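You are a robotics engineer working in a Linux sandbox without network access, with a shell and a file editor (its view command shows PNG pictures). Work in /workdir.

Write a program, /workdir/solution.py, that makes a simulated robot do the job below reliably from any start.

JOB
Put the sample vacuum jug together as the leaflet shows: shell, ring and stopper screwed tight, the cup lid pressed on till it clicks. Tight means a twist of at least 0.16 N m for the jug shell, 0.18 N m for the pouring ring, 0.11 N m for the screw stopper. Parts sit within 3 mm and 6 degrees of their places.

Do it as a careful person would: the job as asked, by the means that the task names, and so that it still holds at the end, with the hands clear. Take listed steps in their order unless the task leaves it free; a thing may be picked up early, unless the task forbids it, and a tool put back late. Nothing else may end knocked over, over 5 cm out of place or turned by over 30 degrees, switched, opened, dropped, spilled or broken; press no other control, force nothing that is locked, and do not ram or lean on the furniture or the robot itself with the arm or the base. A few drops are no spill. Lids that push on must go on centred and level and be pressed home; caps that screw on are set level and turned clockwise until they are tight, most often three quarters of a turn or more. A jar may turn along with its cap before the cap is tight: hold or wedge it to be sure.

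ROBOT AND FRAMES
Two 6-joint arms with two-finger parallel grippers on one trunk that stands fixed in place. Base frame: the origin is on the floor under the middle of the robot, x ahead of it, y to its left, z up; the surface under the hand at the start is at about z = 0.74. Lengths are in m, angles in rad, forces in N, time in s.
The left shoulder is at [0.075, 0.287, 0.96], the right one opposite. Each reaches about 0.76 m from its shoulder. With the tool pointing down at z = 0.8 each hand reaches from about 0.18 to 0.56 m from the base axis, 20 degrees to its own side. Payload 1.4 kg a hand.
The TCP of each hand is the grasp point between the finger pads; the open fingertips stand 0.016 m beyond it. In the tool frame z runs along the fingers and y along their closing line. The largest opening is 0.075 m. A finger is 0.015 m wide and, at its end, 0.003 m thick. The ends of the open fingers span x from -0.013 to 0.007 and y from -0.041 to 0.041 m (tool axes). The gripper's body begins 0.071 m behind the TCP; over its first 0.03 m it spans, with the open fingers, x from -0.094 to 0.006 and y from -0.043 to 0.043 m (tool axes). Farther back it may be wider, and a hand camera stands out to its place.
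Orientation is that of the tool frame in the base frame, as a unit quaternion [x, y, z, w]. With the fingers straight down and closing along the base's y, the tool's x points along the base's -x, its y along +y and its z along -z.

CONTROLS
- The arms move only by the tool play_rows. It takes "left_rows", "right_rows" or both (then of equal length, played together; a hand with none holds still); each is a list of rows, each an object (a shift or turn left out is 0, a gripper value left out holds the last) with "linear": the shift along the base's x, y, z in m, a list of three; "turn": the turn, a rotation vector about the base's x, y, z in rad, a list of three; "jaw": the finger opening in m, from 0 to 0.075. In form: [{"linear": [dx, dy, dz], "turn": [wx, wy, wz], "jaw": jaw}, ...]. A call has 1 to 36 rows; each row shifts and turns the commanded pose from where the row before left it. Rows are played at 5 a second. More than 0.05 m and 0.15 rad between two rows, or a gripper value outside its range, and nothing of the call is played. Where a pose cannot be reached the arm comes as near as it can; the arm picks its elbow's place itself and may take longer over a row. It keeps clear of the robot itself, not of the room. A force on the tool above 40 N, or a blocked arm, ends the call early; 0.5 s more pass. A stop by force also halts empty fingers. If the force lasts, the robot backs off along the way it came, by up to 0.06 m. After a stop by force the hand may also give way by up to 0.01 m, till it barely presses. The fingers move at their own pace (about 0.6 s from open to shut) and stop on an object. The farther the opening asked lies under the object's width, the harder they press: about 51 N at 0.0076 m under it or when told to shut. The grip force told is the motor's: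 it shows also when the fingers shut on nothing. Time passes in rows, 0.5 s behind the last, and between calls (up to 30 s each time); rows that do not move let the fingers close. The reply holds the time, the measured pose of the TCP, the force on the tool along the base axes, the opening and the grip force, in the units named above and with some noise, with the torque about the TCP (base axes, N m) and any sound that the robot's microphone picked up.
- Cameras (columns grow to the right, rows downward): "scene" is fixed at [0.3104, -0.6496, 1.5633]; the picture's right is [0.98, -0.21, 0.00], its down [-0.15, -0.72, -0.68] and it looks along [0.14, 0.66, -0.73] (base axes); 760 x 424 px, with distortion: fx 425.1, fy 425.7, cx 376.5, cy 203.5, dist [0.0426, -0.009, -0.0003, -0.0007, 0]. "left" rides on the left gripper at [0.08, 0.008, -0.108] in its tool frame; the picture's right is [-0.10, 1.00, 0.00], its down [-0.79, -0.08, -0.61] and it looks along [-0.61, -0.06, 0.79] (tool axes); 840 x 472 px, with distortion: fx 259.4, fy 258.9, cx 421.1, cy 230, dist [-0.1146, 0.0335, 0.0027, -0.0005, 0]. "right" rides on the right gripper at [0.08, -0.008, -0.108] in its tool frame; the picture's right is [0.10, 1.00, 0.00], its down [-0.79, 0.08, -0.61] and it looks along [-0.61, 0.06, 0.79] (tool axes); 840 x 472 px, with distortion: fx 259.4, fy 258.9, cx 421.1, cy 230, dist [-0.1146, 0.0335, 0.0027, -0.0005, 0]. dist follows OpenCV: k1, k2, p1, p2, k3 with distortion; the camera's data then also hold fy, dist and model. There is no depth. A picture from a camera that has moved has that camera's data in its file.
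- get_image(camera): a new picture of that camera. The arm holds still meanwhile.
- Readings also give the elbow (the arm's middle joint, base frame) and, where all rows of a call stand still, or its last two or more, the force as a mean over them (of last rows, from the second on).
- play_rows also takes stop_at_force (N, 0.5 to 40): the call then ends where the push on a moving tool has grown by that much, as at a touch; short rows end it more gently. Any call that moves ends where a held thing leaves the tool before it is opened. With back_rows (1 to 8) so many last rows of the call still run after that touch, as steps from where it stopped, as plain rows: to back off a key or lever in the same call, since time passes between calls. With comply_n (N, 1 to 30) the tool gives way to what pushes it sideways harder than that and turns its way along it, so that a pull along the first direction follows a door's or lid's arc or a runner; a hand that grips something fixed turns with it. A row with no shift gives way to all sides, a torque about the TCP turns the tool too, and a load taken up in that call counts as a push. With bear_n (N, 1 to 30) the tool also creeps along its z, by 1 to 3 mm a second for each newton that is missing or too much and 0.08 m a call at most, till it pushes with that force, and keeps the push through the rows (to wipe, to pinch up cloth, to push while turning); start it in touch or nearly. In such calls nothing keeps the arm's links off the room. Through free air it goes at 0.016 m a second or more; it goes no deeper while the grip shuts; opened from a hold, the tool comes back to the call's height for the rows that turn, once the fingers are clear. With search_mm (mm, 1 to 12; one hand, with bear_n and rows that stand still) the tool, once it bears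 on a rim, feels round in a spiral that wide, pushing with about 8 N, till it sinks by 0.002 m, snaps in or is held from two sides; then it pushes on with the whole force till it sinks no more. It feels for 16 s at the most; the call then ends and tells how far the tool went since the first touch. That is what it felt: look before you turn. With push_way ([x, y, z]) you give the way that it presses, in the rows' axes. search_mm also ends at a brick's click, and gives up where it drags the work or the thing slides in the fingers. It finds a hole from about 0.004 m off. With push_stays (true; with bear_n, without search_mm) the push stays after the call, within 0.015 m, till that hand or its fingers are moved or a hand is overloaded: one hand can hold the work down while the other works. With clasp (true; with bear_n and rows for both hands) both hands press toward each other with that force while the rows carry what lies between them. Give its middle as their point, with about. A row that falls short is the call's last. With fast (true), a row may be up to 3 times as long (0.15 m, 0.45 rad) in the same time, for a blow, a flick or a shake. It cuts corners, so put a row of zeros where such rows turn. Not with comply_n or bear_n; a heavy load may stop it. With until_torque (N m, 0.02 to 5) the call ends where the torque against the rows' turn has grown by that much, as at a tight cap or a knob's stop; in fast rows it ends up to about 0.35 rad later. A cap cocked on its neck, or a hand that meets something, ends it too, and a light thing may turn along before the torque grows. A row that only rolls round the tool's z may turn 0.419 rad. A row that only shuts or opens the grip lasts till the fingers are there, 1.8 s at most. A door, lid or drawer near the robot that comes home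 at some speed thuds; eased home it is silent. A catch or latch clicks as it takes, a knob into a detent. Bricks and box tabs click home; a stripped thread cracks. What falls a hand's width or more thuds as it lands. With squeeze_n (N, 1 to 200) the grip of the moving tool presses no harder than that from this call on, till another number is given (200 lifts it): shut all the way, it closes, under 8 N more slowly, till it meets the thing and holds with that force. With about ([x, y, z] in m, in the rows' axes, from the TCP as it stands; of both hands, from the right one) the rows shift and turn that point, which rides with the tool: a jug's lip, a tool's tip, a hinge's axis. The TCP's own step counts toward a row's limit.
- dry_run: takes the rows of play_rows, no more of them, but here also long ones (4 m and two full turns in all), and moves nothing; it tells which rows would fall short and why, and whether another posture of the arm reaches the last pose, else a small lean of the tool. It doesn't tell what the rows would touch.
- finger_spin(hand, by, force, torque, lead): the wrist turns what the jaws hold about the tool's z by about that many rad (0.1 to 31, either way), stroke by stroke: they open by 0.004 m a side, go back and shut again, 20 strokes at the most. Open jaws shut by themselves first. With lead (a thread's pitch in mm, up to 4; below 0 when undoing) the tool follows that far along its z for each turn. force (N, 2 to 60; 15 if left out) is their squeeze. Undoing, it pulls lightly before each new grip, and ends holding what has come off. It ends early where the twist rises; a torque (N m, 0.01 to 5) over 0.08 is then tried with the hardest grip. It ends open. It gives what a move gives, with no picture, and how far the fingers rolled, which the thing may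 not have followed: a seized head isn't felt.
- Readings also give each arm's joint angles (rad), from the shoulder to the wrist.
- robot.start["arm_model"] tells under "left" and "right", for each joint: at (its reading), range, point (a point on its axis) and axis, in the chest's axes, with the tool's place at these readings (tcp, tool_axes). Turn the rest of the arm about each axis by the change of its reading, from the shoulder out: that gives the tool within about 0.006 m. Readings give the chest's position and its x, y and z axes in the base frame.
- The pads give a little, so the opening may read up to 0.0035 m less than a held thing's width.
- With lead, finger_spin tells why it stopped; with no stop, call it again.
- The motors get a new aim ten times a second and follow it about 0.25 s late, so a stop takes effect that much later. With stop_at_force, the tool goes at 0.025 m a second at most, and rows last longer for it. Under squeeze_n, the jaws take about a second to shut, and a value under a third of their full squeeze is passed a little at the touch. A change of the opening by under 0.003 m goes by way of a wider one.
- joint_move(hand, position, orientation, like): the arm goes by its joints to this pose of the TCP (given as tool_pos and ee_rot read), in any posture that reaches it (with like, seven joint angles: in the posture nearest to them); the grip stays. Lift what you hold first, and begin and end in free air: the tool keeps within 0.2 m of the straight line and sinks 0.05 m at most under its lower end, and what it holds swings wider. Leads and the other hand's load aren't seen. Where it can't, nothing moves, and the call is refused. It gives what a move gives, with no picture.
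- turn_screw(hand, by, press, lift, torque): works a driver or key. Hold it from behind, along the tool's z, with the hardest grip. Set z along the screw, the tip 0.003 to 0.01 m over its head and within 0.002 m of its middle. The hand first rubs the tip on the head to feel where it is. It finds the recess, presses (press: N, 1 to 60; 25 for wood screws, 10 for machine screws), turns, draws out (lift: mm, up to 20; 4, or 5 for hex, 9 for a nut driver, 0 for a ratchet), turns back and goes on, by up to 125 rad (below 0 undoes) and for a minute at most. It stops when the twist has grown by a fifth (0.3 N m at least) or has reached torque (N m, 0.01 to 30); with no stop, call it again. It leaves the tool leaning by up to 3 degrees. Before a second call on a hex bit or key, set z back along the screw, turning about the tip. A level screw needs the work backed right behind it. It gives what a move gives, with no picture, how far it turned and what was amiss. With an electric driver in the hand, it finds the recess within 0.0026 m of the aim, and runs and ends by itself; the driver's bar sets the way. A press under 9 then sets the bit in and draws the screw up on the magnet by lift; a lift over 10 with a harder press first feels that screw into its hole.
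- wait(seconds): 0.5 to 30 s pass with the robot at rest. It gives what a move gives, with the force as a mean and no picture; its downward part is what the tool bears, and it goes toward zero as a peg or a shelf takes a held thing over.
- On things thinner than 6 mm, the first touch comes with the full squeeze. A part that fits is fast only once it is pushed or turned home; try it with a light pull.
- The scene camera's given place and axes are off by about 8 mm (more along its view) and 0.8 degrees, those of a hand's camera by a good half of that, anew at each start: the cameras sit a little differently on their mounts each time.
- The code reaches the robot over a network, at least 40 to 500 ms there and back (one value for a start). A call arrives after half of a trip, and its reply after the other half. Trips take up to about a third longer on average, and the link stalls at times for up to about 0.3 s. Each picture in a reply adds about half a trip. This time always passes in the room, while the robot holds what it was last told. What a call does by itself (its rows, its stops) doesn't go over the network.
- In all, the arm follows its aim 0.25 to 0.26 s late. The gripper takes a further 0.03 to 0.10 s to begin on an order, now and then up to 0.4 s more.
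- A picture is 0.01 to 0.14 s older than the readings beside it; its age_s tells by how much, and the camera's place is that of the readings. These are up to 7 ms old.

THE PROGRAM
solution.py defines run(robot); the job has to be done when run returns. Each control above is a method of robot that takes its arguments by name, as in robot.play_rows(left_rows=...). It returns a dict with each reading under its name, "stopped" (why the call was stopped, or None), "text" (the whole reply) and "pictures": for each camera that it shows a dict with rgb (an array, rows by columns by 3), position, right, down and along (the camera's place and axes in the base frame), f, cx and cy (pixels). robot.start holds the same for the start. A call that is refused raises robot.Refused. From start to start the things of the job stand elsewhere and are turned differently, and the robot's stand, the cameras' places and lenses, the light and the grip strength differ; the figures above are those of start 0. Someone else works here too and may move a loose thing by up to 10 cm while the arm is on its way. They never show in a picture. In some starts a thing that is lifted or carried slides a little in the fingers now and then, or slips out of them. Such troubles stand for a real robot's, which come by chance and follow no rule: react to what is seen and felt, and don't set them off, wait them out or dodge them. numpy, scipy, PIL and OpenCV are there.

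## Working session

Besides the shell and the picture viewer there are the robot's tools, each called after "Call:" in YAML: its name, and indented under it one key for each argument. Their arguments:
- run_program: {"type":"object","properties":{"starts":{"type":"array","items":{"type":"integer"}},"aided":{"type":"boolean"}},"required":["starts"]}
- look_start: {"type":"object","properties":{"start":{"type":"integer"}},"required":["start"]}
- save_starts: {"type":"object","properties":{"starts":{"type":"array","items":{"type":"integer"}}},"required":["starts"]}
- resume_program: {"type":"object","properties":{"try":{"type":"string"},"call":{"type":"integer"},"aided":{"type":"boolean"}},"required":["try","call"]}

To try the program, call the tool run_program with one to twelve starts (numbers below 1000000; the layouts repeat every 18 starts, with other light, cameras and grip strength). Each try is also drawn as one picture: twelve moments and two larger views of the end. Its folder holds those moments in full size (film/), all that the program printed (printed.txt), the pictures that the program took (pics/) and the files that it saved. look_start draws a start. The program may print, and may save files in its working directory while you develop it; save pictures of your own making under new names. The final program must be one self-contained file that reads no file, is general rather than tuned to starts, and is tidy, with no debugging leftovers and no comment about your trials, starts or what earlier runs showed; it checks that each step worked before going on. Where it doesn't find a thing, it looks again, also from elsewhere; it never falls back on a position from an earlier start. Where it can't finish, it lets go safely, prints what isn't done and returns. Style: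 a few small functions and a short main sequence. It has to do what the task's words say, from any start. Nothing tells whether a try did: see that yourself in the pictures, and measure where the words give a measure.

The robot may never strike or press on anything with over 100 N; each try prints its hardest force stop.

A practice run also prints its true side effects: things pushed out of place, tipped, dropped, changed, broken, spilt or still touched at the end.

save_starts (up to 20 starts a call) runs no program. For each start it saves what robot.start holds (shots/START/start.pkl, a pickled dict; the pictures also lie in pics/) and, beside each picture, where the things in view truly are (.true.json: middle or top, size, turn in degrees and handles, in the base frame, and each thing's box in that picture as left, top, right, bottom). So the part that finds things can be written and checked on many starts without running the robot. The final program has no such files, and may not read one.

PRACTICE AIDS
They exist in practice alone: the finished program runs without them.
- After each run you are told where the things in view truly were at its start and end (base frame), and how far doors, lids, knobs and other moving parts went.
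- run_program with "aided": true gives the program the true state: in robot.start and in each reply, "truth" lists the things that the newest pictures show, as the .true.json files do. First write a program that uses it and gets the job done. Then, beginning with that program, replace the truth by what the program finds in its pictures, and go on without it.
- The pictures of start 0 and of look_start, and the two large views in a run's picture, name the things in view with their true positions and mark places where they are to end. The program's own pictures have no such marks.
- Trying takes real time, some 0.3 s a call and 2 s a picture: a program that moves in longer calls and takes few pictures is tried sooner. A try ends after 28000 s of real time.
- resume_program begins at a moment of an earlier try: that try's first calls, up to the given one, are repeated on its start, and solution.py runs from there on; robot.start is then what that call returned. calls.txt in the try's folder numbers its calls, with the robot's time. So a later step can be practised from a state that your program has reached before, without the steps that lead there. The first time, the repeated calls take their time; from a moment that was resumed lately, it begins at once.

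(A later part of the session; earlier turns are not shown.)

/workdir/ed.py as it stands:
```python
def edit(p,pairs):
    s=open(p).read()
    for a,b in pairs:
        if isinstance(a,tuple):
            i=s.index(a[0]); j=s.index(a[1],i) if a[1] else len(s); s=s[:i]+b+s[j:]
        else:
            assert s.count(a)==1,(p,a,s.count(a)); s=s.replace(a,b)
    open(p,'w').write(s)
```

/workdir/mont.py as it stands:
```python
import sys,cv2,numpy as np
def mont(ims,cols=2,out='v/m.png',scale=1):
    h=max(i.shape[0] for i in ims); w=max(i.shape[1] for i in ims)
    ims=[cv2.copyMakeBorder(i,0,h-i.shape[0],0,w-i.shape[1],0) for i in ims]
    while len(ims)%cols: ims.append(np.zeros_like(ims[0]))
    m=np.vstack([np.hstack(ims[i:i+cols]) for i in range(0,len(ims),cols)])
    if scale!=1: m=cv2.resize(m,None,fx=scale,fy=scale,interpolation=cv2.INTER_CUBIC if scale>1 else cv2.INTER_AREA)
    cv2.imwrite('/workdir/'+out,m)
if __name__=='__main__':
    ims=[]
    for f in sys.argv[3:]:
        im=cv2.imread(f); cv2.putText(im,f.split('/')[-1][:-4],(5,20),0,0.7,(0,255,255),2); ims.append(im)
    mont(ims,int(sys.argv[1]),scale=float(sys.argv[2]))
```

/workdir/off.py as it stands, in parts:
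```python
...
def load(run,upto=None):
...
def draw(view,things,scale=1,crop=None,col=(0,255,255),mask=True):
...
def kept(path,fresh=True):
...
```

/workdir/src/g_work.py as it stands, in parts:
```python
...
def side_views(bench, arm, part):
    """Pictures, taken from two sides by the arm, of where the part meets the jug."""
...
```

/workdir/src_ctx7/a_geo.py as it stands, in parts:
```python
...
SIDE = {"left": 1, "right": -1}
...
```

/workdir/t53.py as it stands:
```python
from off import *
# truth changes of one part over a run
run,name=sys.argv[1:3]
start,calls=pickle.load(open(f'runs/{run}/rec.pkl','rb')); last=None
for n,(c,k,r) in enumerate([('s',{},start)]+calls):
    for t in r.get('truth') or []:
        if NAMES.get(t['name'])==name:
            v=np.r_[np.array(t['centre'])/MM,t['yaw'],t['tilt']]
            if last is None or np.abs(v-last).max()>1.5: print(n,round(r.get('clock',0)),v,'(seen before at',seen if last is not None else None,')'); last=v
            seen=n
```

Call:
run_program:
  starts: [54,55,57,59,60,64,65,66,67,69,70,71]
  aided: true

```text
start 54: the program ran to its end; ended at 539 s after 288 calls; force stops 0; side effects: none; picture: runs/017_start54/film.png
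truly, at the start (base frame, m): rubber cushion middle [0.316, 0.157, 0.746], turned 92.0 degrees; silvered glass liner middle [0.602, 0.075, 0.829], turned 104.0 degrees; neck seal middle [0.351, -0.019, 0.746], turned 163.0 degrees; jug handle middle [0.682, -0.24, 0.767], turned 129.0 degrees; jug shell middle [0.532, 0.28, 0.833], turned 169.0 degrees; pouring ring middle [0.455, -0.227, 0.764], turned 115.0 degrees; screw stopper middle [0.581, -0.375, 0.772], turned -136.0 degrees; cup lid middle [0.296, -0.117, 0.757], turned 98.0 degrees; tea towel middle [0.323, -0.597, 0.78], its own corners [[0.295, -0.564, 0.745], [0.418, -0.642, 0.745], [0.387, -0.558, 0.745], [0.222, -0.571, 0.745]], 17% lying open; blue towel tub middle [0.34, -0.615, 0.767], turned -90.0 degrees; jug base middle [0.505, -0.08, 0.76], turned -90.0 degrees; grey work board middle [0.555, -0.08, 0.8], turned -90.0 degrees
truly, at the end (base frame, m): rubber cushion middle [0.259, 0.049, 0.75], turned 62.0 degrees; silvered glass liner middle [0.602, 0.075, 0.829], turned 105.0 degrees; neck seal middle [0.351, -0.019, 0.746], turned 163.0 degrees; jug handle middle [0.682, -0.24, 0.767], turned 129.0 degrees; jug shell middle [0.532, 0.28, 0.833], turned 169.0 degrees; pouring ring middle [0.455, -0.227, 0.764], turned 115.0 degrees; screw stopper middle [0.581, -0.375, 0.772], turned -136.0 degrees; cup lid middle [0.296, -0.117, 0.757], turned 98.0 degrees; grey work board middle [0.555, -0.08, 0.8], turned -90.0 degrees; tea towel middle [0.323, -0.597, 0.78], its own corners [[0.295, -0.564, 0.745], [0.418, -0.642, 0.745], [0.387, -0.558, 0.745], [0.222, -0.571, 0.745]], 17% lying open; blue towel tub middle [0.34, -0.615, 0.767], turned -90.0 degrees
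Trouble: the cushion does not sit on the jug.
Trouble: the fingers do not get to the liner.
Trouble: the base is out of reach.
Trouble: the base is out of reach.
Trouble: the base is out of reach.
Not done: base, cushion, liner, seal, shell, handle, ring, stopper, cup

start 55: the program ran to its end; ended at 409 s after 162 calls; force stops 0; side effects: none; picture: runs/017_start55/film.png
truly, at the start (base frame, m): rubber cushion middle [0.338, 0.317, 0.746], turned 167.0 degrees; silvered glass liner middle [0.635, 0.185, 0.829], turned 109.0 degrees; neck seal middle [0.367, 0.044, 0.746], turned 88.0 degrees; jug handle middle [0.729, 0.047, 0.765], turned -110.0 degrees; jug shell middle [0.545, 0.43, 0.833], turned 42.0 degrees; pouring ring middle [0.356, -0.125, 0.755], turned -143.0 degrees; screw stopper middle [0.384, -0.22, 0.763], turned 167.0 degrees; cup lid middle [0.401, -0.305, 0.757], turned -13.0 degrees; jug base middle [0.555, 0.02, 0.76], turned -90.0 degrees; grey work board middle [0.605, 0.02, 0.8], turned -90.0 degrees
truly, at the end (base frame, m): rubber cushion middle [0.338, 0.317, 0.746], turned 167.0 degrees; silvered glass liner middle [0.635, 0.185, 0.829], turned 109.0 degrees; neck seal middle [0.367, 0.044, 0.746], turned 88.0 degrees; jug handle middle [0.729, 0.047, 0.765], turned -110.0 degrees; jug shell middle [0.545, 0.43, 0.833], turned 42.0 degrees; pouring ring middle [0.356, -0.125, 0.755], turned -143.0 degrees; screw stopper middle [0.384, -0.22, 0.763], turned 167.0 degrees; cup lid middle [0.401, -0.305, 0.757], turned -13.0 degrees; tea towel middle [0.373, -0.497, 0.78], its own corners [[0.345, -0.464, 0.745], [0.468, -0.542, 0.745], [0.437, -0.458, 0.745], [0.272, -0.471, 0.745]], 17%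 lying open; blue towel tub middle [0.39, -0.515, 0.767], turned -90.0 degrees
Trouble: the base is out of reach.
Trouble: the base is out of reach.
Trouble: the base is out of reach.
Trouble: the base is out of reach.
Trouble: the base is out of reach.
Not done: base, cushion, liner, seal, shell, handle, ring, stopper, cup

start 57: the program ran to its end; ended at 1133 s after 468 calls; force stops 0; side effects: none; picture: runs/017_start57/film.png
truly, at the start (base frame, m): rubber cushion middle [0.371, 0.208, 0.751], turned 79.0 degrees; silvered glass liner middle [0.537, 0.324, 0.829], turned 47.0 degrees; neck seal middle [0.548, 0.152, 0.755], turned 160.0 degrees; jug handle middle [0.524, -0.342, 0.763], turned -27.0 degrees; jug shell middle [0.364, 0.337, 0.83], turned -27.0 degrees; pouring ring middle [0.633, -0.065, 0.764], turned -15.0 degrees; screw stopper middle [0.217, -0.268, 0.763], turned 52.0 degrees; cup lid middle [0.303, -0.202, 0.757], turned 27.0 degrees; jug base middle [0.505, -0.03, 0.76], turned -90.0 degrees; grey work board middle [0.555, -0.03, 0.8], turned -90.0 degrees
truly, at the end (base frame, m): silvered glass liner middle [0.537, 0.324, 0.829], turned 47.0 degrees; neck seal middle [0.548, 0.152, 0.755], turned 160.0 degrees; jug handle middle [0.507, -0.37, 0.771], turned -53.0 degrees; jug shell middle [0.364, 0.337, 0.83], turned -27.0 degrees; pouring ring middle [0.633, -0.065, 0.764], turned -15.0 degrees; screw stopper middle [0.217, -0.268, 0.763], turned 52.0 degrees; cup lid middle [0.303, -0.202, 0.757], turned 27.0 degrees
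Trouble: the cushion does not sit on the jug.
Trouble: the base is not found.
Trouble: the base is out of reach.
Trouble: the base is not found.
Trouble: the base is not found.
Not done: base, cushion, liner, seal, shell, handle, ring, stopper, cup

start 59: the program ran to its end; ended at 1465 s after 846 calls; force stops 0; side effects: none; picture: runs/017_start59/film.png
truly, at the start (base frame, m): rubber cushion middle [0.458, 0.325, 0.755], turned -73.0 degrees; silvered glass liner middle [0.573, 0.404, 0.829], turned -92.0 degrees; neck seal middle [0.403, 0.054, 0.755], turned -40.0 degrees; jug handle middle [0.681, 0.084, 0.768], turned -130.0 degrees; jug shell middle [0.45, 0.685, 0.83], turned 180.0 degrees; pouring ring middle [0.291, 0.215, 0.755], turned -158.0 degrees; screw stopper middle [0.493, -0.009, 0.772], turned 140.0 degrees; cup lid middle [0.512, -0.186, 0.766], turned 151.0 degrees; tea towel middle [0.323, -0.297, 0.78], its own corners [[0.295, -0.264, 0.745], [0.418, -0.342, 0.745], [0.387, -0.258, 0.745], [0.222, -0.271, 0.745]], 17% lying open; blue towel tub middle [0.34, -0.315, 0.767], turned -90.0 degrees; jug base middle [0.505, 0.22, 0.76], turned -90.0 degrees; grey work board middle [0.555, 0.22, 0.8], turned -90.0 degrees
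truly, at the end (base frame, m): silvered glass liner middle [0.288, -0.005, 0.832], turned -84.0 degrees; jug handle middle [0.281, 0.022, 0.851], turned 102.0 degrees; jug shell middle [0.287, -0.005, 0.834], turned -19.0 degrees; pouring ring middle [0.287, -0.005, 0.917], turned 102.0 degrees; screw stopper middle [0.493, -0.009, 0.772], turned 140.0 degrees; cup lid middle [0.512, -0.186, 0.766], turned 151.0 degrees
Trouble: the shell does not sit on the jug.
Trouble: the shell does not sit on the jug.
Trouble: the handle has not stayed where it was put.
Trouble: the ring does not sit on the jug.
Trouble: the stopper is not where it was.
Not done: stopper, cup

start 60: the program ran to its end; ended at 1381 s after 849 calls; force stops 0; side effects: none; picture: runs/017_start60/film.png
truly, at the start (base frame, m): rubber cushion middle [0.403, -0.054, 0.755], turned -19.0 degrees; silvered glass liner middle [0.266, 0.266, 0.779], turned -91.0 degrees; neck seal middle [0.39, -0.138, 0.754], turned -125.0 degrees; jug handle middle [0.603, -0.419, 0.763], turned 117.0 degrees; jug shell middle [0.534, 0.328, 0.833], turned 20.0 degrees; pouring ring middle [0.318, -0.246, 0.755], turned -160.0 degrees; screw stopper middle [0.473, -0.341, 0.772], turned 83.0 degrees; cup lid middle [0.452, -0.243, 0.766], turned 135.0 degrees; tea towel middle [0.323, -0.597, 0.78], its own corners [[0.295, -0.564, 0.745], [0.418, -0.642, 0.745], [0.387, -0.558, 0.745], [0.222, -0.571, 0.745]], 17% lying open; blue towel tub middle [0.34, -0.615, 0.767], turned -90.0 degrees; jug base middle [0.505, -0.08, 0.76], turned -90.0 degrees; grey work board middle [0.555, -0.08, 0.8], turned -90.0 degrees
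truly, at the end (base frame, m): jug handle middle [0.284, -0.018, 0.851], turned -67.0 degrees; jug shell middle [0.273, 0.007, 0.834], turned 52.0 degrees; pouring ring middle [0.273, 0.007, 0.917], turned -151.0 degrees; cup lid middle [0.273, 0.007, 0.939], turned 180.0 degrees; tea towel middle [0.323, -0.597, 0.78], its own corners [[0.295, -0.564, 0.745], [0.418, -0.642, 0.745], [0.387, -0.558, 0.745], [0.222, -0.571, 0.745]], 17% lying open; blue towel tub middle [0.34, -0.615, 0.767], turned -90.0 degrees
Trouble: the handle is not where it was.
The jug is put together.

start 64: the program ran to its end; ended at 351 s after 162 calls; force stops 0; side effects: none; picture: runs/017_start64/film.png
truly, at the start (base frame, m): rubber cushion middle [0.257, 0.192, 0.746], turned 140.0 degrees; silvered glass liner middle [0.457, 0.23, 0.829], turned 175.0 degrees; neck seal middle [0.575, 0.053, 0.755], turned 23.0 degrees; jug handle middle [0.532, -0.416, 0.763], turned -17.0 degrees; jug shell middle [0.397, 0.376, 0.829], turned 57.0 degrees; pouring ring middle [0.374, -0.144, 0.76], turned -35.0 degrees; screw stopper middle [0.645, -0.196, 0.772], turned 159.0 degrees; cup lid middle [0.283, -0.355, 0.757], turned -178.0 degrees; tea towel middle [0.323, -0.597, 0.78], its own corners [[0.295, -0.564, 0.745], [0.418, -0.642, 0.745], [0.387, -0.558, 0.745], [0.222, -0.571, 0.745]], 17% lying open; blue towel tub middle [0.34, -0.615, 0.767], turned -90.0 degrees; jug base middle [0.505, -0.08, 0.76], turned -90.0 degrees
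truly, at the end (base frame, m): rubber cushion middle [0.257, 0.192, 0.746], turned 140.0 degrees; silvered glass liner middle [0.457, 0.23, 0.829], turned 175.0 degrees; neck seal middle [0.575, 0.053, 0.755], turned 23.0 degrees; jug handle middle [0.532, -0.416, 0.763], turned -17.0 degrees; jug shell middle [0.397, 0.376, 0.829], turned 57.0 degrees; pouring ring middle [0.374, -0.144, 0.76], turned -35.0 degrees; screw stopper middle [0.645, -0.196, 0.772], turned 159.0 degrees; cup lid middle [0.283, -0.355, 0.757], turned -178.0 degrees; tea towel middle [0.323, -0.597, 0.78], its own corners [[0.295, -0.564, 0.745], [0.418, -0.642, 0.745], [0.387, -0.558, 0.745], [0.222, -0.571, 0.745]], 17% lying open; blue towel tub middle [0.34, -0.615, 0.767], turned -90.0 degrees
Trouble: the base is out of reach.
Trouble: the base is out of reach.
Trouble: the base is out of reach.
Trouble: the base is out of reach.
Trouble: the base is out of reach.
Not done: base, cushion, liner, seal, shell, handle, ring, stopper, cup

start 65: the program did not end by itself; ended at 53 s after 32 calls; force stops 0; side effects: none; picture: runs/017_start65/film.png
truly, at the start (base frame, m): rubber cushion middle [0.387, 0.434, 0.746], turned 7.0 degrees; silvered glass liner middle [0.589, 0.466, 0.829], turned -69.0 degrees; neck seal middle [0.485, 0.085, 0.755], turned -127.0 degrees; jug handle middle [0.387, 0.187, 0.792], turned 142.0 degrees; jug shell middle [0.566, 0.613, 0.833], turned -26.0 degrees; pouring ring middle [0.635, 0.169, 0.764], turned 73.0 degrees; screw stopper middle [0.321, 0.207, 0.763], turned 84.0 degrees; cup lid middle [0.537, -0.143, 0.766], turned 92.0 degrees; tea towel middle [0.373, -0.247, 0.78], its own corners [[0.345, -0.214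, 0.745], [0.468, -0.292, 0.745], [0.437, -0.208, 0.745], [0.272, -0.221, 0.745]], 17% lying open; blue towel tub middle [0.39, -0.265, 0.767], turned -90.0 degrees; jug base middle [0.555, 0.27, 0.76], turned -90.0 degrees; grey work board middle [0.605, 0.27, 0.8], turned -90.0 degrees
truly, at the end (base frame, m): rubber cushion middle [0.387, 0.434, 0.746], turned 7.0 degrees; silvered glass liner middle [0.589, 0.466, 0.829], turned -69.0 degrees; neck seal middle [0.485, 0.085, 0.755], turned -127.0 degrees; jug handle middle [0.387, 0.187, 0.792], turned 142.0 degrees; jug shell middle [0.566, 0.613, 0.833], turned -26.0 degrees; pouring ring middle [0.635, 0.169, 0.764], turned 73.0 degrees; screw stopper middle [0.321, 0.207, 0.763], turned 84.0 degrees; cup lid middle [0.537, -0.143, 0.766], turned 92.0 degrees; tea towel middle [0.373, -0.247, 0.78], its own corners [[0.345, -0.214, 0.745], [0.468, -0.292, 0.745], [0.437, -0.208, 0.745], [0.272, -0.221, 0.745]], 17% lying open; blue towel tub middle [0.39, -0.265, 0.767], turned -90.0 degrees

start 66: the program ran to its end; ended at 1149 s after 646 calls; force stops 0; side effects: none; picture: runs/017_start66/film.png
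truly, at the start (base frame, m): rubber cushion middle [0.37, 0.209, 0.751], turned 59.0 degrees; silvered glass liner middle [0.49, 0.599, 0.779], turned 2.0 degrees; neck seal middle [0.403, -0.027, 0.755], turned -89.0 degrees; jug handle middle [0.635, -0.157, 0.771], turned 72.0 degrees; jug shell middle [0.58, 0.285, 0.833], turned -13.0 degrees; pouring ring middle [0.425, -0.253, 0.764], turned -62.0 degrees; screw stopper middle [0.455, -0.384, 0.772], turned -45.0 degrees; cup lid middle [0.565, -0.312, 0.766], turned -76.0 degrees; jug base middle [0.505, 0.02, 0.76], turned -90.0 degrees; grey work board middle [0.555, 0.02, 0.8], turned -90.0 degrees; tea towel middle [0.323, -0.497, 0.78], its own corners [[0.295, -0.464, 0.745], [0.418, -0.542, 0.745], [0.387, -0.458, 0.745], [0.222, -0.471, 0.745]], 17% lying open; blue towel tub middle [0.34, -0.515, 0.767], turned -90.0 degrees
truly, at the end (base frame, m): silvered glass liner middle [0.276, -0.011, 0.832], turned -145.0 degrees; neck seal middle [0.276, -0.011, 0.883], turned -127.0 degrees; jug handle middle [0.635, -0.157, 0.771], turned 72.0 degrees; jug shell middle [0.277, -0.01, 0.834], turned 79.0 degrees; pouring ring middle [0.425, -0.253, 0.764], turned -62.0 degrees; screw stopper middle [0.455, -0.384, 0.772], turned -45.0 degrees; cup lid middle [0.565, -0.312, 0.766], turned -76.0 degrees
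Trouble: the liner is not where it was.
Trouble: the liner is not where it was.
Trouble: the left arm was stopped: stopped in row 5 (left hand): the held thing left the tool; the commanded pose is now the measured one.
Trouble: the left arm was stopped: stopped in row 5 (left hand): the held thing left the tool; the commanded pose is now the measured one.
Trouble: the shell does not sit on the jug.
Not done: shell, handle, ring, stopper, cup

start 67: the program ran to its end; ended at 494 s after 304 calls; force stops 0; side effects: none; picture: runs/017_start67/film.png
truly, at the start (base frame, m): rubber cushion middle [0.547, 0.216, 0.755], turned 34.0 degrees; silvered glass liner middle [0.567, 0.085, 0.829], turned 121.0 degrees; neck seal middle [0.326, -0.103, 0.746], turned 101.0 degrees; jug handle middle [0.663, -0.211, 0.763], turned -126.0 degrees; jug shell middle [0.414, 0.343, 0.831], turned 57.0 degrees; pouring ring middle [0.581, -0.428, 0.764], turned 78.0 degrees; screw stopper middle [0.465, -0.381, 0.772], turned 163.0 degrees; cup lid middle [0.279, -0.184, 0.757], turned -93.0 degrees; jug base middle [0.505, -0.08, 0.76], turned -90.0 degrees; grey work board middle [0.555, -0.08, 0.8], turned -90.0 degrees
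truly, at the end (base frame, m): rubber cushion middle [0.263, -0.001, 0.75], turned -41.0 degrees; silvered glass liner middle [0.262, 0.0, 0.832], turned 90.0 degrees; neck seal middle [0.326, -0.103, 0.746], turned 101.0 degrees; jug handle middle [0.689, -0.232, 0.766], turned -79.0 degrees; jug shell middle [0.322, 0.366, 0.824], turned 60.0 degrees; pouring ring middle [0.581, -0.428, 0.764], turned 78.0 degrees; screw stopper middle [0.465, -0.381, 0.772], turned 163.0 degrees; cup lid middle [0.279, -0.184, 0.757], turned -93.0 degrees
Trouble: the seal is not where it was.
Trouble: the seal is not where it was.
Trouble: the seal is not where it was.
Trouble: the seal is not where it was.
Trouble: the seal is not where it was.
Not done: seal, shell, handle, ring, stopper, cup

start 69: the program ran to its end; ended at 1360 s after 706 calls; force stops 0; side effects: none; picture: runs/017_start69/film.png
truly, at the start (base frame, m): rubber cushion middle [0.298, -0.021, 0.746], turned -8.0 degrees; silvered glass liner middle [0.585, 0.041, 0.829], turned -131.0 degrees; neck seal middle [0.465, 0.03, 0.755], turned 38.0 degrees; jug handle middle [0.526, -0.421, 0.763], turned 24.0 degrees; jug shell middle [0.543, 0.259, 0.833], turned -160.0 degrees; pouring ring middle [0.33, -0.37, 0.755], turned -35.0 degrees; screw stopper middle [0.29, -0.126, 0.763], turned 54.0 degrees; cup lid middle [0.382, -0.46, 0.763], turned -91.0 degrees; tea towel middle [0.323, -0.597, 0.78], its own corners [[0.295, -0.564, 0.745], [0.418, -0.642, 0.745], [0.387, -0.558, 0.745], [0.222, -0.571, 0.745]], 17% lying open; blue towel tub middle [0.34, -0.615, 0.767], turned -90.0 degrees; jug base middle [0.505, -0.08, 0.76], turned -90.0 degrees; grey work board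 middle [0.555, -0.08, 0.8], turned -90.0 degrees
truly, at the end (base frame, m): silvered glass liner middle [0.283, 0.109, 0.832], turned 32.0 degrees; neck seal middle [0.282, 0.109, 0.883], turned -149.0 degrees; jug handle middle [0.492, -0.397, 0.771], turned 64.0 degrees; jug shell middle [0.282, 0.109, 0.834], turned 168.0 degrees; pouring ring middle [0.33, -0.37, 0.755], turned -35.0 degrees; screw stopper middle [0.29, -0.126, 0.763], turned 54.0 degrees; cup lid middle [0.382, -0.46, 0.763], turned -91.0 degrees; tea towel middle [0.323, -0.597, 0.78], its own corners [[0.295, -0.564, 0.745], [0.418, -0.642, 0.745], [0.387, -0.558, 0.745], [0.222, -0.571, 0.745]], 17% lying open; blue towel tub middle [0.34, -0.615, 0.767], turned -90.0 degrees
Trouble: the shell does not sit on the jug.
Trouble: the shell does not sit on the jug.
Trouble: the handle is not where it was.
Trouble: the fingers do not get to the handle.
Trouble: the fingers do not get to the handle.
Not done: handle, ring, stopper, cup

start 70: the program ran to its end; ended at 1534 s after 878 calls; force stops 0; side effects: none; picture: runs/017_start70/film.png
truly, at the start (base frame, m): rubber cushion middle [0.318, 0.355, 0.746], turned -119.0 degrees; silvered glass liner middle [0.242, 0.248, 0.779], turned -91.0 degrees; neck seal middle [0.509, -0.19, 0.755], turned 81.0 degrees; jug handle middle [0.58, -0.028, 0.763], turned -155.0 degrees; jug shell middle [0.555, 0.414, 0.833], turned -152.0 degrees; pouring ring middle [0.411, -0.104, 0.764], turned -146.0 degrees; screw stopper middle [0.429, -0.201, 0.772], turned -94.0 degrees; cup lid middle [0.635, 0.072, 0.766], turned 129.0 degrees; tea towel middle [0.323, -0.297, 0.78], its own corners [[0.295, -0.264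, 0.745], [0.418, -0.342, 0.745], [0.387, -0.258, 0.745], [0.222, -0.271, 0.745]], 17% lying open; blue towel tub middle [0.34, -0.315, 0.767], turned -90.0 degrees; jug base middle [0.505, 0.22, 0.76], turned -90.0 degrees; grey work board middle [0.555, 0.22, 0.8], turned -90.0 degrees
truly, at the end (base frame, m): silvered glass liner middle [0.299, -0.012, 0.832], turned -53.0 degrees; jug handle middle [0.276, -0.024, 0.851], turned -156.0 degrees; jug shell middle [0.301, -0.012, 0.834], turned 159.0 degrees; pouring ring middle [0.301, -0.012, 0.917], turned 104.0 degrees; screw stopper middle [0.429, -0.201, 0.772], turned -94.0 degrees; cup lid middle [0.635, 0.072, 0.766], turned 129.0 degrees; tea towel middle [0.323, -0.297, 0.78], its own corners [[0.295, -0.264, 0.745], [0.418, -0.342, 0.745], [0.387, -0.258, 0.745], [0.222, -0.271, 0.745]], 17% lying open; blue towel tub middle [0.34, -0.315, 0.767], turned -90.0 degrees
Trouble: the liner is not seen in the fingers.
Trouble: the shell is not where it was.
Trouble: the ring does not sit on the jug.
Trouble: the stopper is not where it was.
Trouble: the right arm was stopped: stopped in row 8 (right hand): the arm was blocked; the commanded pose is now the measured one.
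Not done: stopper, cup

start 71: the program ran to its end; ended at 866 s after 458 calls; force stops 0; side effects: none; picture: runs/017_start71/film.png
truly, at the start (base frame, m): rubber cushion middle [0.39, 0.01, 0.754], turned -135.0 degrees; silvered glass liner middle [0.401, 0.242, 0.829], turned -145.0 degrees; neck seal middle [0.441, 0.141, 0.755], turned -163.0 degrees; jug handle middle [0.616, -0.268, 0.763], turned -139.0 degrees; jug shell middle [0.521, 0.435, 0.833], turned -6.0 degrees; pouring ring middle [0.271, -0.25, 0.755], turned 163.0 degrees; screw stopper middle [0.61, -0.046, 0.772], turned -103.0 degrees; cup lid middle [0.466, -0.329, 0.766], turned -171.0 degrees; tea towel middle [0.323, -0.497, 0.78], its own corners [[0.295, -0.464, 0.745], [0.418, -0.542, 0.745], [0.387, -0.458, 0.745], [0.222, -0.471, 0.745]], 17% lying open; blue towel tub middle [0.34, -0.515, 0.767], turned -90.0 degrees; jug base middle [0.505, 0.02, 0.76], turned -90.0 degrees; grey work board middle [0.555, 0.02, 0.8], turned -90.0 degrees
truly, at the end (base frame, m): silvered glass liner middle [0.245, -0.002, 0.832], turned 171.0 degrees; neck seal middle [0.245, -0.002, 0.883], turned -161.0 degrees; jug handle middle [0.639, -0.29, 0.771], turned -111.0 degrees; jug shell middle [0.245, -0.002, 0.84], turned -84.0 degrees; pouring ring middle [0.271, -0.25, 0.755], turned 163.0 degrees; screw stopper middle [0.61, -0.046, 0.772], turned -103.0 degrees; cup lid middle [0.466, -0.329, 0.766], turned -171.0 degrees; tea towel middle [0.323, -0.497, 0.78], its own corners [[0.295, -0.464, 0.745], [0.418, -0.542, 0.745], [0.387, -0.458, 0.745], [0.222, -0.471, 0.745]], 17% lying open; blue towel tub middle [0.34, -0.515, 0.767], turned -90.0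 degrees
Trouble: the shell does not sit on the jug.
Trouble: no free way for the arm.
Trouble: no free way for the arm.
Trouble: the base is out of reach.
Trouble: the base is not found.
Not done: base, cushion, liner, seal, shell, handle, ring, stopper, cup
```

```bash
cd /workdir
cat > lg.sh <<'E'
#!/bin/bash
# lg.sh RUN : the log without the chatter
grep -v -E "^\[[0-9]+\]   (sink|turn|fit|loose|viewpoint)|checkpoint|\] find " runs/$1/out.txt
E
chmod +x lg.sh; ls -la runs/017_start65 | head -20; cat runs/017_start65/out.txt | tail -5 | cut -c1-150; cat runs/017_start65/printed.txt | tail -3;  ./lg.sh 017_start55 | grep -E "plan|^.32. base" | head -7; for r in 54 57 59 66 69 70 71; do ./lg.sh 017_start$r | grep -B4 -m1 "does not sit" | cut -c1-170; done
```

```text
total 1256
drwxr-xr-x  4 agent agent    4096 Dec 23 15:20 .
drwxr-xr-x 46 agent agent    4096 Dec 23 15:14 ..
-rw-r--r--  1 agent agent     625 Jan  1  1970 calls.txt
drwxr-xr-x  2 agent agent    4096 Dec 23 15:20 film
-rw-r--r--  1 agent agent 1165976 Jan  1  1970 film.png
-rw-r--r--  1 agent agent     700 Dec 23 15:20 out.txt
drwxr-xr-x  2 agent agent    4096 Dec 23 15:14 pics
-rw-r--r--  1 agent agent       0 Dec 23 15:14 printed.txt
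-rw-r--r--  1 agent agent   93944 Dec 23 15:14 solution.py
[32] find liner True [-0.758  0.229  0.655] lean 1.2/0 age 0
[32]   fit ring [0.61 0.59 0.6  0.59]
[32] find ring True [-0.643  0.05   0.194] lean 0.9/0 age 0
[32]   fit stopper [0.73 0.69 0.19 0.2 ]
[32] find stopper True [-1.079 -0.386  1.804] lean 1.1/0 age 0
[32] base 0.62 [-0.971  0.058 -7.854] lean 176.7/0 age 3
[32] plan base 2000 0 inf
[32] plan base 6000 0 inf
[32] plan base 30000 0 inf
[32] plan base 2000 0 inf
[32] plan base 6000 0 inf
[32] plan base 30000 0 inf
[72]  aligned cushion est [-0.761  0.373 18.823] true [0. 1.] (mid est [-1.001  0.532]) ages 0,0 off truth [-0.826 -1.332  0.73 ] lean 2.1/1 age 0
[85]  rests cushion 0 2.068732234219328
[90]  jug cushion 1 [0.13] [ 1.532 -4.598  0.648]
[96]  jug cushion 2 [0.03] [ 2.544 -0.253 -0.596]
[96] TROUBLE the cushion does not sit on the jug
[74]  aligned cushion est [ 0.135  0.548 16.655] true [0. 1.] (mid est [0.057 0.454]) ages 0,0 off truth [-0.984 -1.066 -0.83 ] lean 0.5/0 age 0
[87]  rests cushion 0 -0.19024879986406784
[92]  jug cushion 1 [0.12] [1.902 3.231 4.222]
[98]  jug cushion 2 [0.1] [ 4.13   0.339 -0.849]
[98] TROUBLE the cushion does not sit on the jug
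[359] TIGHT shell 0.304 28 0.019
[364]  jug shell 1 [0.51] [ 0.322 -2.825 -0.428]
[364] inspect shell left 0.59 [-0.209 -0.259  5.598] [-1.812 -0.226  1.117] lean 0.2/0 age 0
[370]  jug shell 2 [0.] [0.   0.   4.08]
[370] TROUBLE the shell does not sit on the jug
[628] TIGHT shell 0.246 22 0.011
[633]  jug shell 1 [0.53] [ 0.164 -3.103 -0.064]
[633] inspect shell left 0.58 [-0.189 -0.18   5.5  ] [-2.147  0.386  1.086] lean 0.2/0 age 0
[640]  jug shell 2 [0.] [0.    0.    4.014]
[640] TROUBLE the shell does not sit on the jug
[364] TIGHT shell 0.333 28 0.01
[369]  jug shell 1 [0.53] [ 0.113 -2.245 -0.384]
[369] inspect shell left 0.63 [-0.412 -0.407  5.99 ] [-0.765  0.397  0.308] lean 0.4/0 age 0
[374]  jug shell 2 [0.] [0.   0.   5.28]
[374] TROUBLE the shell does not sit on the jug
[771]  jug ring 1 [0.52] [-0.301 -4.475 -0.543]
[771] inspect ring left 0.67 [-0.105 -0.082  5.708] [-1.695 -0.585  1.462] lean 0.3/0 age 0
[777]  jug ring 2 [0.36] [0.34  0.363 0.669]
[777] inspect ring right 0.42 [-0.036  0.026  4.991] [-1.454 -0.251  1.414] lean 0.6/0 age 0
[777] TROUBLE the ring does not sit on the jug
[248]  rests shell 0 10.169200949943225
[253]  jug shell 1 [0.58] [-8.268 -3.23  -4.   ]
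[253] inspect shell left 0.65 [-0.17  -0.78  12.103] [-1.503  1.004  1.459] lean 0.6/0 age 0
[259]  jug shell 2 [0.] [0.    0.    4.242]
[259] TROUBLE the shell does not sit on the jug
```

```bash
cd /workdir && cat > t63.py <<'E'
from off import *
# whole kept views (all of each file) with outlines
ims=[]
for f in sys.argv[1:]:
    views,things,truth=kept(f)
    for v in views:
        im=draw(v,[t for t in things if t.name!='board']); cv2.putText(im,f[5:].replace('keep/',''),(5,20),0,0.7,(0,0,255),2); ims.append(cv2.resize(im,(560,315),interpolation=cv2.INTER_AREA))
mont(ims,3)
E
python3 t63.py runs/017_start54/keep/090_inspect_cushion.pkl runs/017_start54/keep/096_inspect_cushion.pkl runs/017_start59/keep/364_inspect_shell.pkl runs/017_start59/keep/370_inspect_shell.pkl; grep -E "fit base|find base" runs/017_start55/out.txt runs/017_start64/out.txt | cut -c1-130 | head -12; grep -E "viewpoint" runs/017_start59/out.txt | sed -n 9,10p
```

```text
runs/017_start55/out.txt:[32]   fit base [0.51 0.51 0.51 0.51]
runs/017_start55/out.txt:[32]   fit base [0.51 0.74 0.74 0.37 0.74]
runs/017_start55/out.txt:[32] find base True [-1.228  0.261 -7.422] lean 177.2/0 age 3
runs/017_start55/out.txt:[64]   fit base [0.74 0.51 0.51 0.51 0.51]
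runs/017_start55/out.txt:[64] find base True [-0.698  0.079 -8.411] lean 177.0/0 age 3
runs/017_start55/out.txt:[96]   fit base [0.73 0.52 0.52 0.52 0.52]
runs/017_start55/out.txt:[96] find base True [-0.274  0.267 -8.846] lean 176.8/0 age 3
runs/017_start55/out.txt:[128]   fit base [0.73 0.54 0.54 0.54 0.54]
runs/017_start55/out.txt:[128] find base True [-0.543  0.006 -8.776] lean 177.1/0 age 3
runs/017_start55/out.txt:[160]   fit base [0.74 0.52 0.52 0.52 0.52]
runs/017_start55/out.txt:[160] find base True [-0.729  0.038 -8.698] lean 177.0/0 age 3
runs/017_start64/out.txt:[32]   fit base [0.52 0.52 0.54 0.52]
[364]   viewpoint right 0.4 123 [ 0.452  0.538  1.867  0.35   0.955 -0.689]
[364]   viewpoint right 2.61 54 [ 0.377 -0.128  2.69   0.073  0.847  0.374]
```

View /workdir/v/m.png

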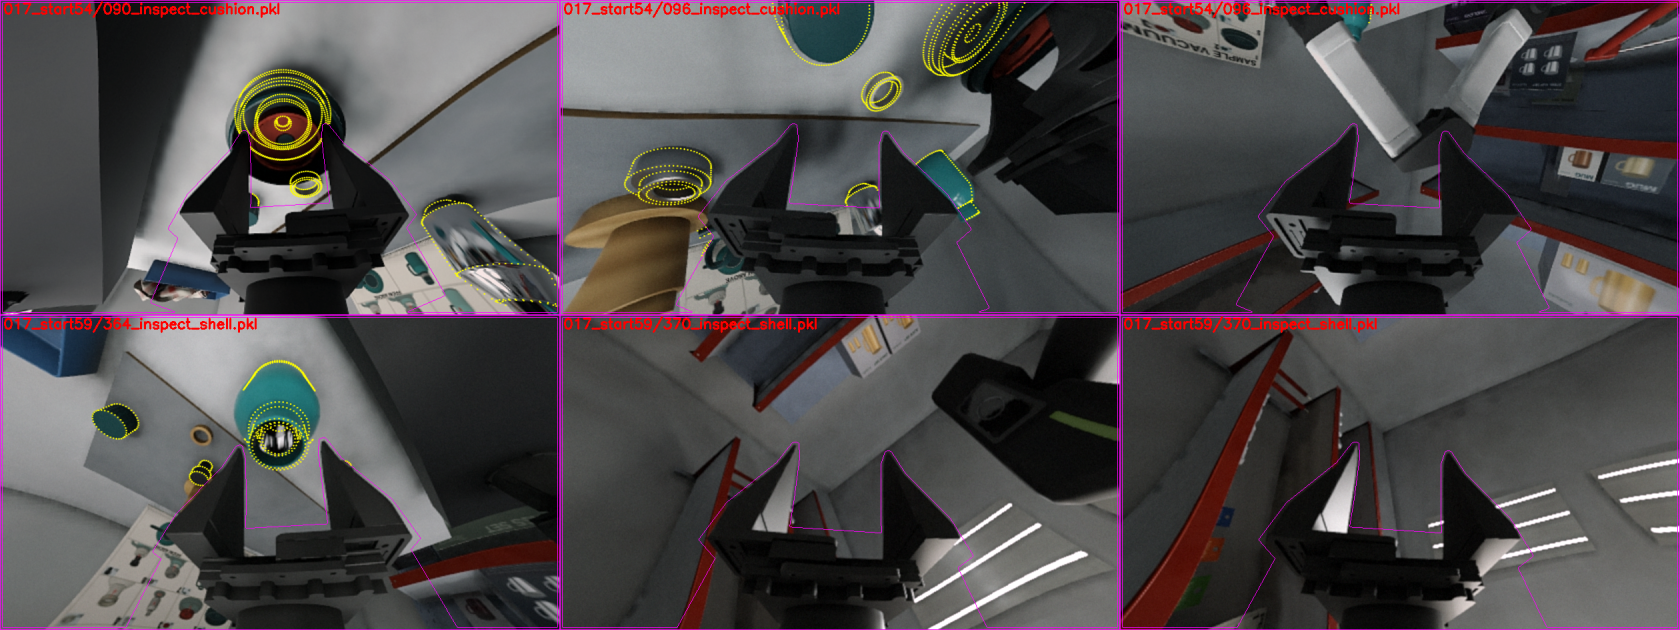

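```bash
cd /workdir && cat > t64.py <<'E'
from off import *
run,a,b=sys.argv[1],int(sys.argv[2]),int(sys.argv[3]); start,calls=pickle.load(open(f'runs/{run}/rec.pkl','rb'))
for n,(c,k,r) in list(enumerate([('s',{},start)]+calls))[a:b+1]:
    h=next((x for x in SIDE if x+'_rows' in k),None)
    if h: print(n,h,len(k[h+'_rows']),np.round(r[h+'_tool_pos'],3),np.round(np.delete(r[h+'_joint angles'],2),2),r[h+'_width'],r[h+'_contact_force'],r['stopped'] or '',[l[:150] for l in r['text'].split('\n') if not l.startswith(('left','right','chest','clock'))][:2])
    else: print(n,c,k)
E
python3 t64.py 017_start59 364 370; grep -E "viewpoint" runs/017_start59/out.txt | grep -E "^.364"; python3 t53.py 017_start54 base | awk '$1>80 && $1<100'; python3 t64.py 017_start54 85 90; grep -c . runs/017_start59/out.txt; ./lg.sh 017_start59 | grep -E " jug .* [23] |aligned (shell|liner)" | cut -c1-170 | head -12
```

```text
364 get_image {'camera': 'left'}
365 right 36 [0.211 0.006 1.496] [0.6  0.28 0.36 0.34 0.49 1.18] 0.0749 [0.2, 0.3, -0.8]  []
366 right 3 [0.166 0.011 1.434] [ 0.71 -0.1   1.13  0.08  0.48  1.15] 0.0749 [-0.3, 0.8, 0.7]  []
367 get_image {'camera': 'right'}
368 right 31 [ 0.23  -0.002  1.529] [0.59 0.27 0.31 0.35 0.71 1.12] 0.0749 [-0.8, 0.4, -1.0]  []
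369 get_image {'camera': 'right'}
370 right 15 [ 0.231 -0.004  1.528] [0.59 0.28 0.28 0.38 0.71 1.11] 0.0749 [-0.5, -0.1, 0.1]  []
[364]   viewpoint right 0.4 123 [ 0.452  0.538  1.867  0.35   0.955 -0.689]
[364]   viewpoint right 2.61 54 [ 0.377 -0.128  2.69   0.073  0.847  0.374]
89 144 [257.  54. 794. -42.   0.] (seen before at 88 )
91 156 [258.  53. 794. -42.   2.] (seen before at 90 )
93 165 [259.  49. 751. -44.   0.] (seen before at 92 )
85 left 1 [0.253 0.042 0.762] [0.89 0.6  1.96 0.52 1.52 0.07] 0.0565 [0.6, -0.3, 4.3]  []
86 left 1 [0.253 0.042 0.763] [0.89 0.6  1.96 0.52 1.52 0.07] 0.0565 [-0.5, -1.3, 1.9]  []
87 left 4 [0.253 0.043 0.761] [0.89 0.6  1.97 0.51 1.52 0.07] 0.0622 [-0.3, 0.0, 0.9]  []
88 left 1 [0.253 0.043 0.761] [0.89 0.6  1.97 0.51 1.52 0.06] 0.067 [-1.2, -0.2, 1.6]  []
89 left 3 [0.25  0.048 0.805] [0.89 0.48 1.96 0.66 1.52 0.06] 0.067 [0.5, -0.3, -1.7]  []
90 get_image {'camera': 'left'}
616
[124]  jug cushion 3 [0.39 0.54] [-1.126 -1.054  0.541]
[124]  aligned liner est [-4.39   9.562 33.229] true [-3.  7.] (mid est [-3.328  7.88 ]) ages 0,0 off truth [-1.636 -0.276  1.119] lean 1.4/2 age 0
[137]  jug base 3 [0.25 0.52] [ 0.082 -0.02  -0.225]
[137]  aligned liner est [ 0.017 -1.14  17.481] true [ 0. -2.] (mid est [-0.15  -1.029]) ages 0,0 off truth [-1.375 -0.205  1.171] lean 0.2/1 age 0
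[226]  jug seal 3 [0.48 0.71] [-1.61   2.48   1.742]
[226]  aligned shell est [ -3.945   4.37  186.167] true [-2.  2.] (mid est [-1.712  1.687]) ages 0,0 off truth [-2.397  1.489  0.944] lean 2.4/3 age 0
[241]  jug base 3 [0.37 0.65] [ 1.706 -1.218  1.112]
[241]  aligned shell est [-1.157  1.596 22.916] true [-1.  1.] (mid est [-0.948  1.536]) ages 0,0 off truth [-0.927  1.12   0.878] lean 0.2/0 age 0
[370]  jug shell 2 [0.] [0.   0.   4.08]
[439]  jug shell 2 [0.] [0.    0.    3.338]
[780]  jug ring 2 [0.] [0.    0.    3.062]
```

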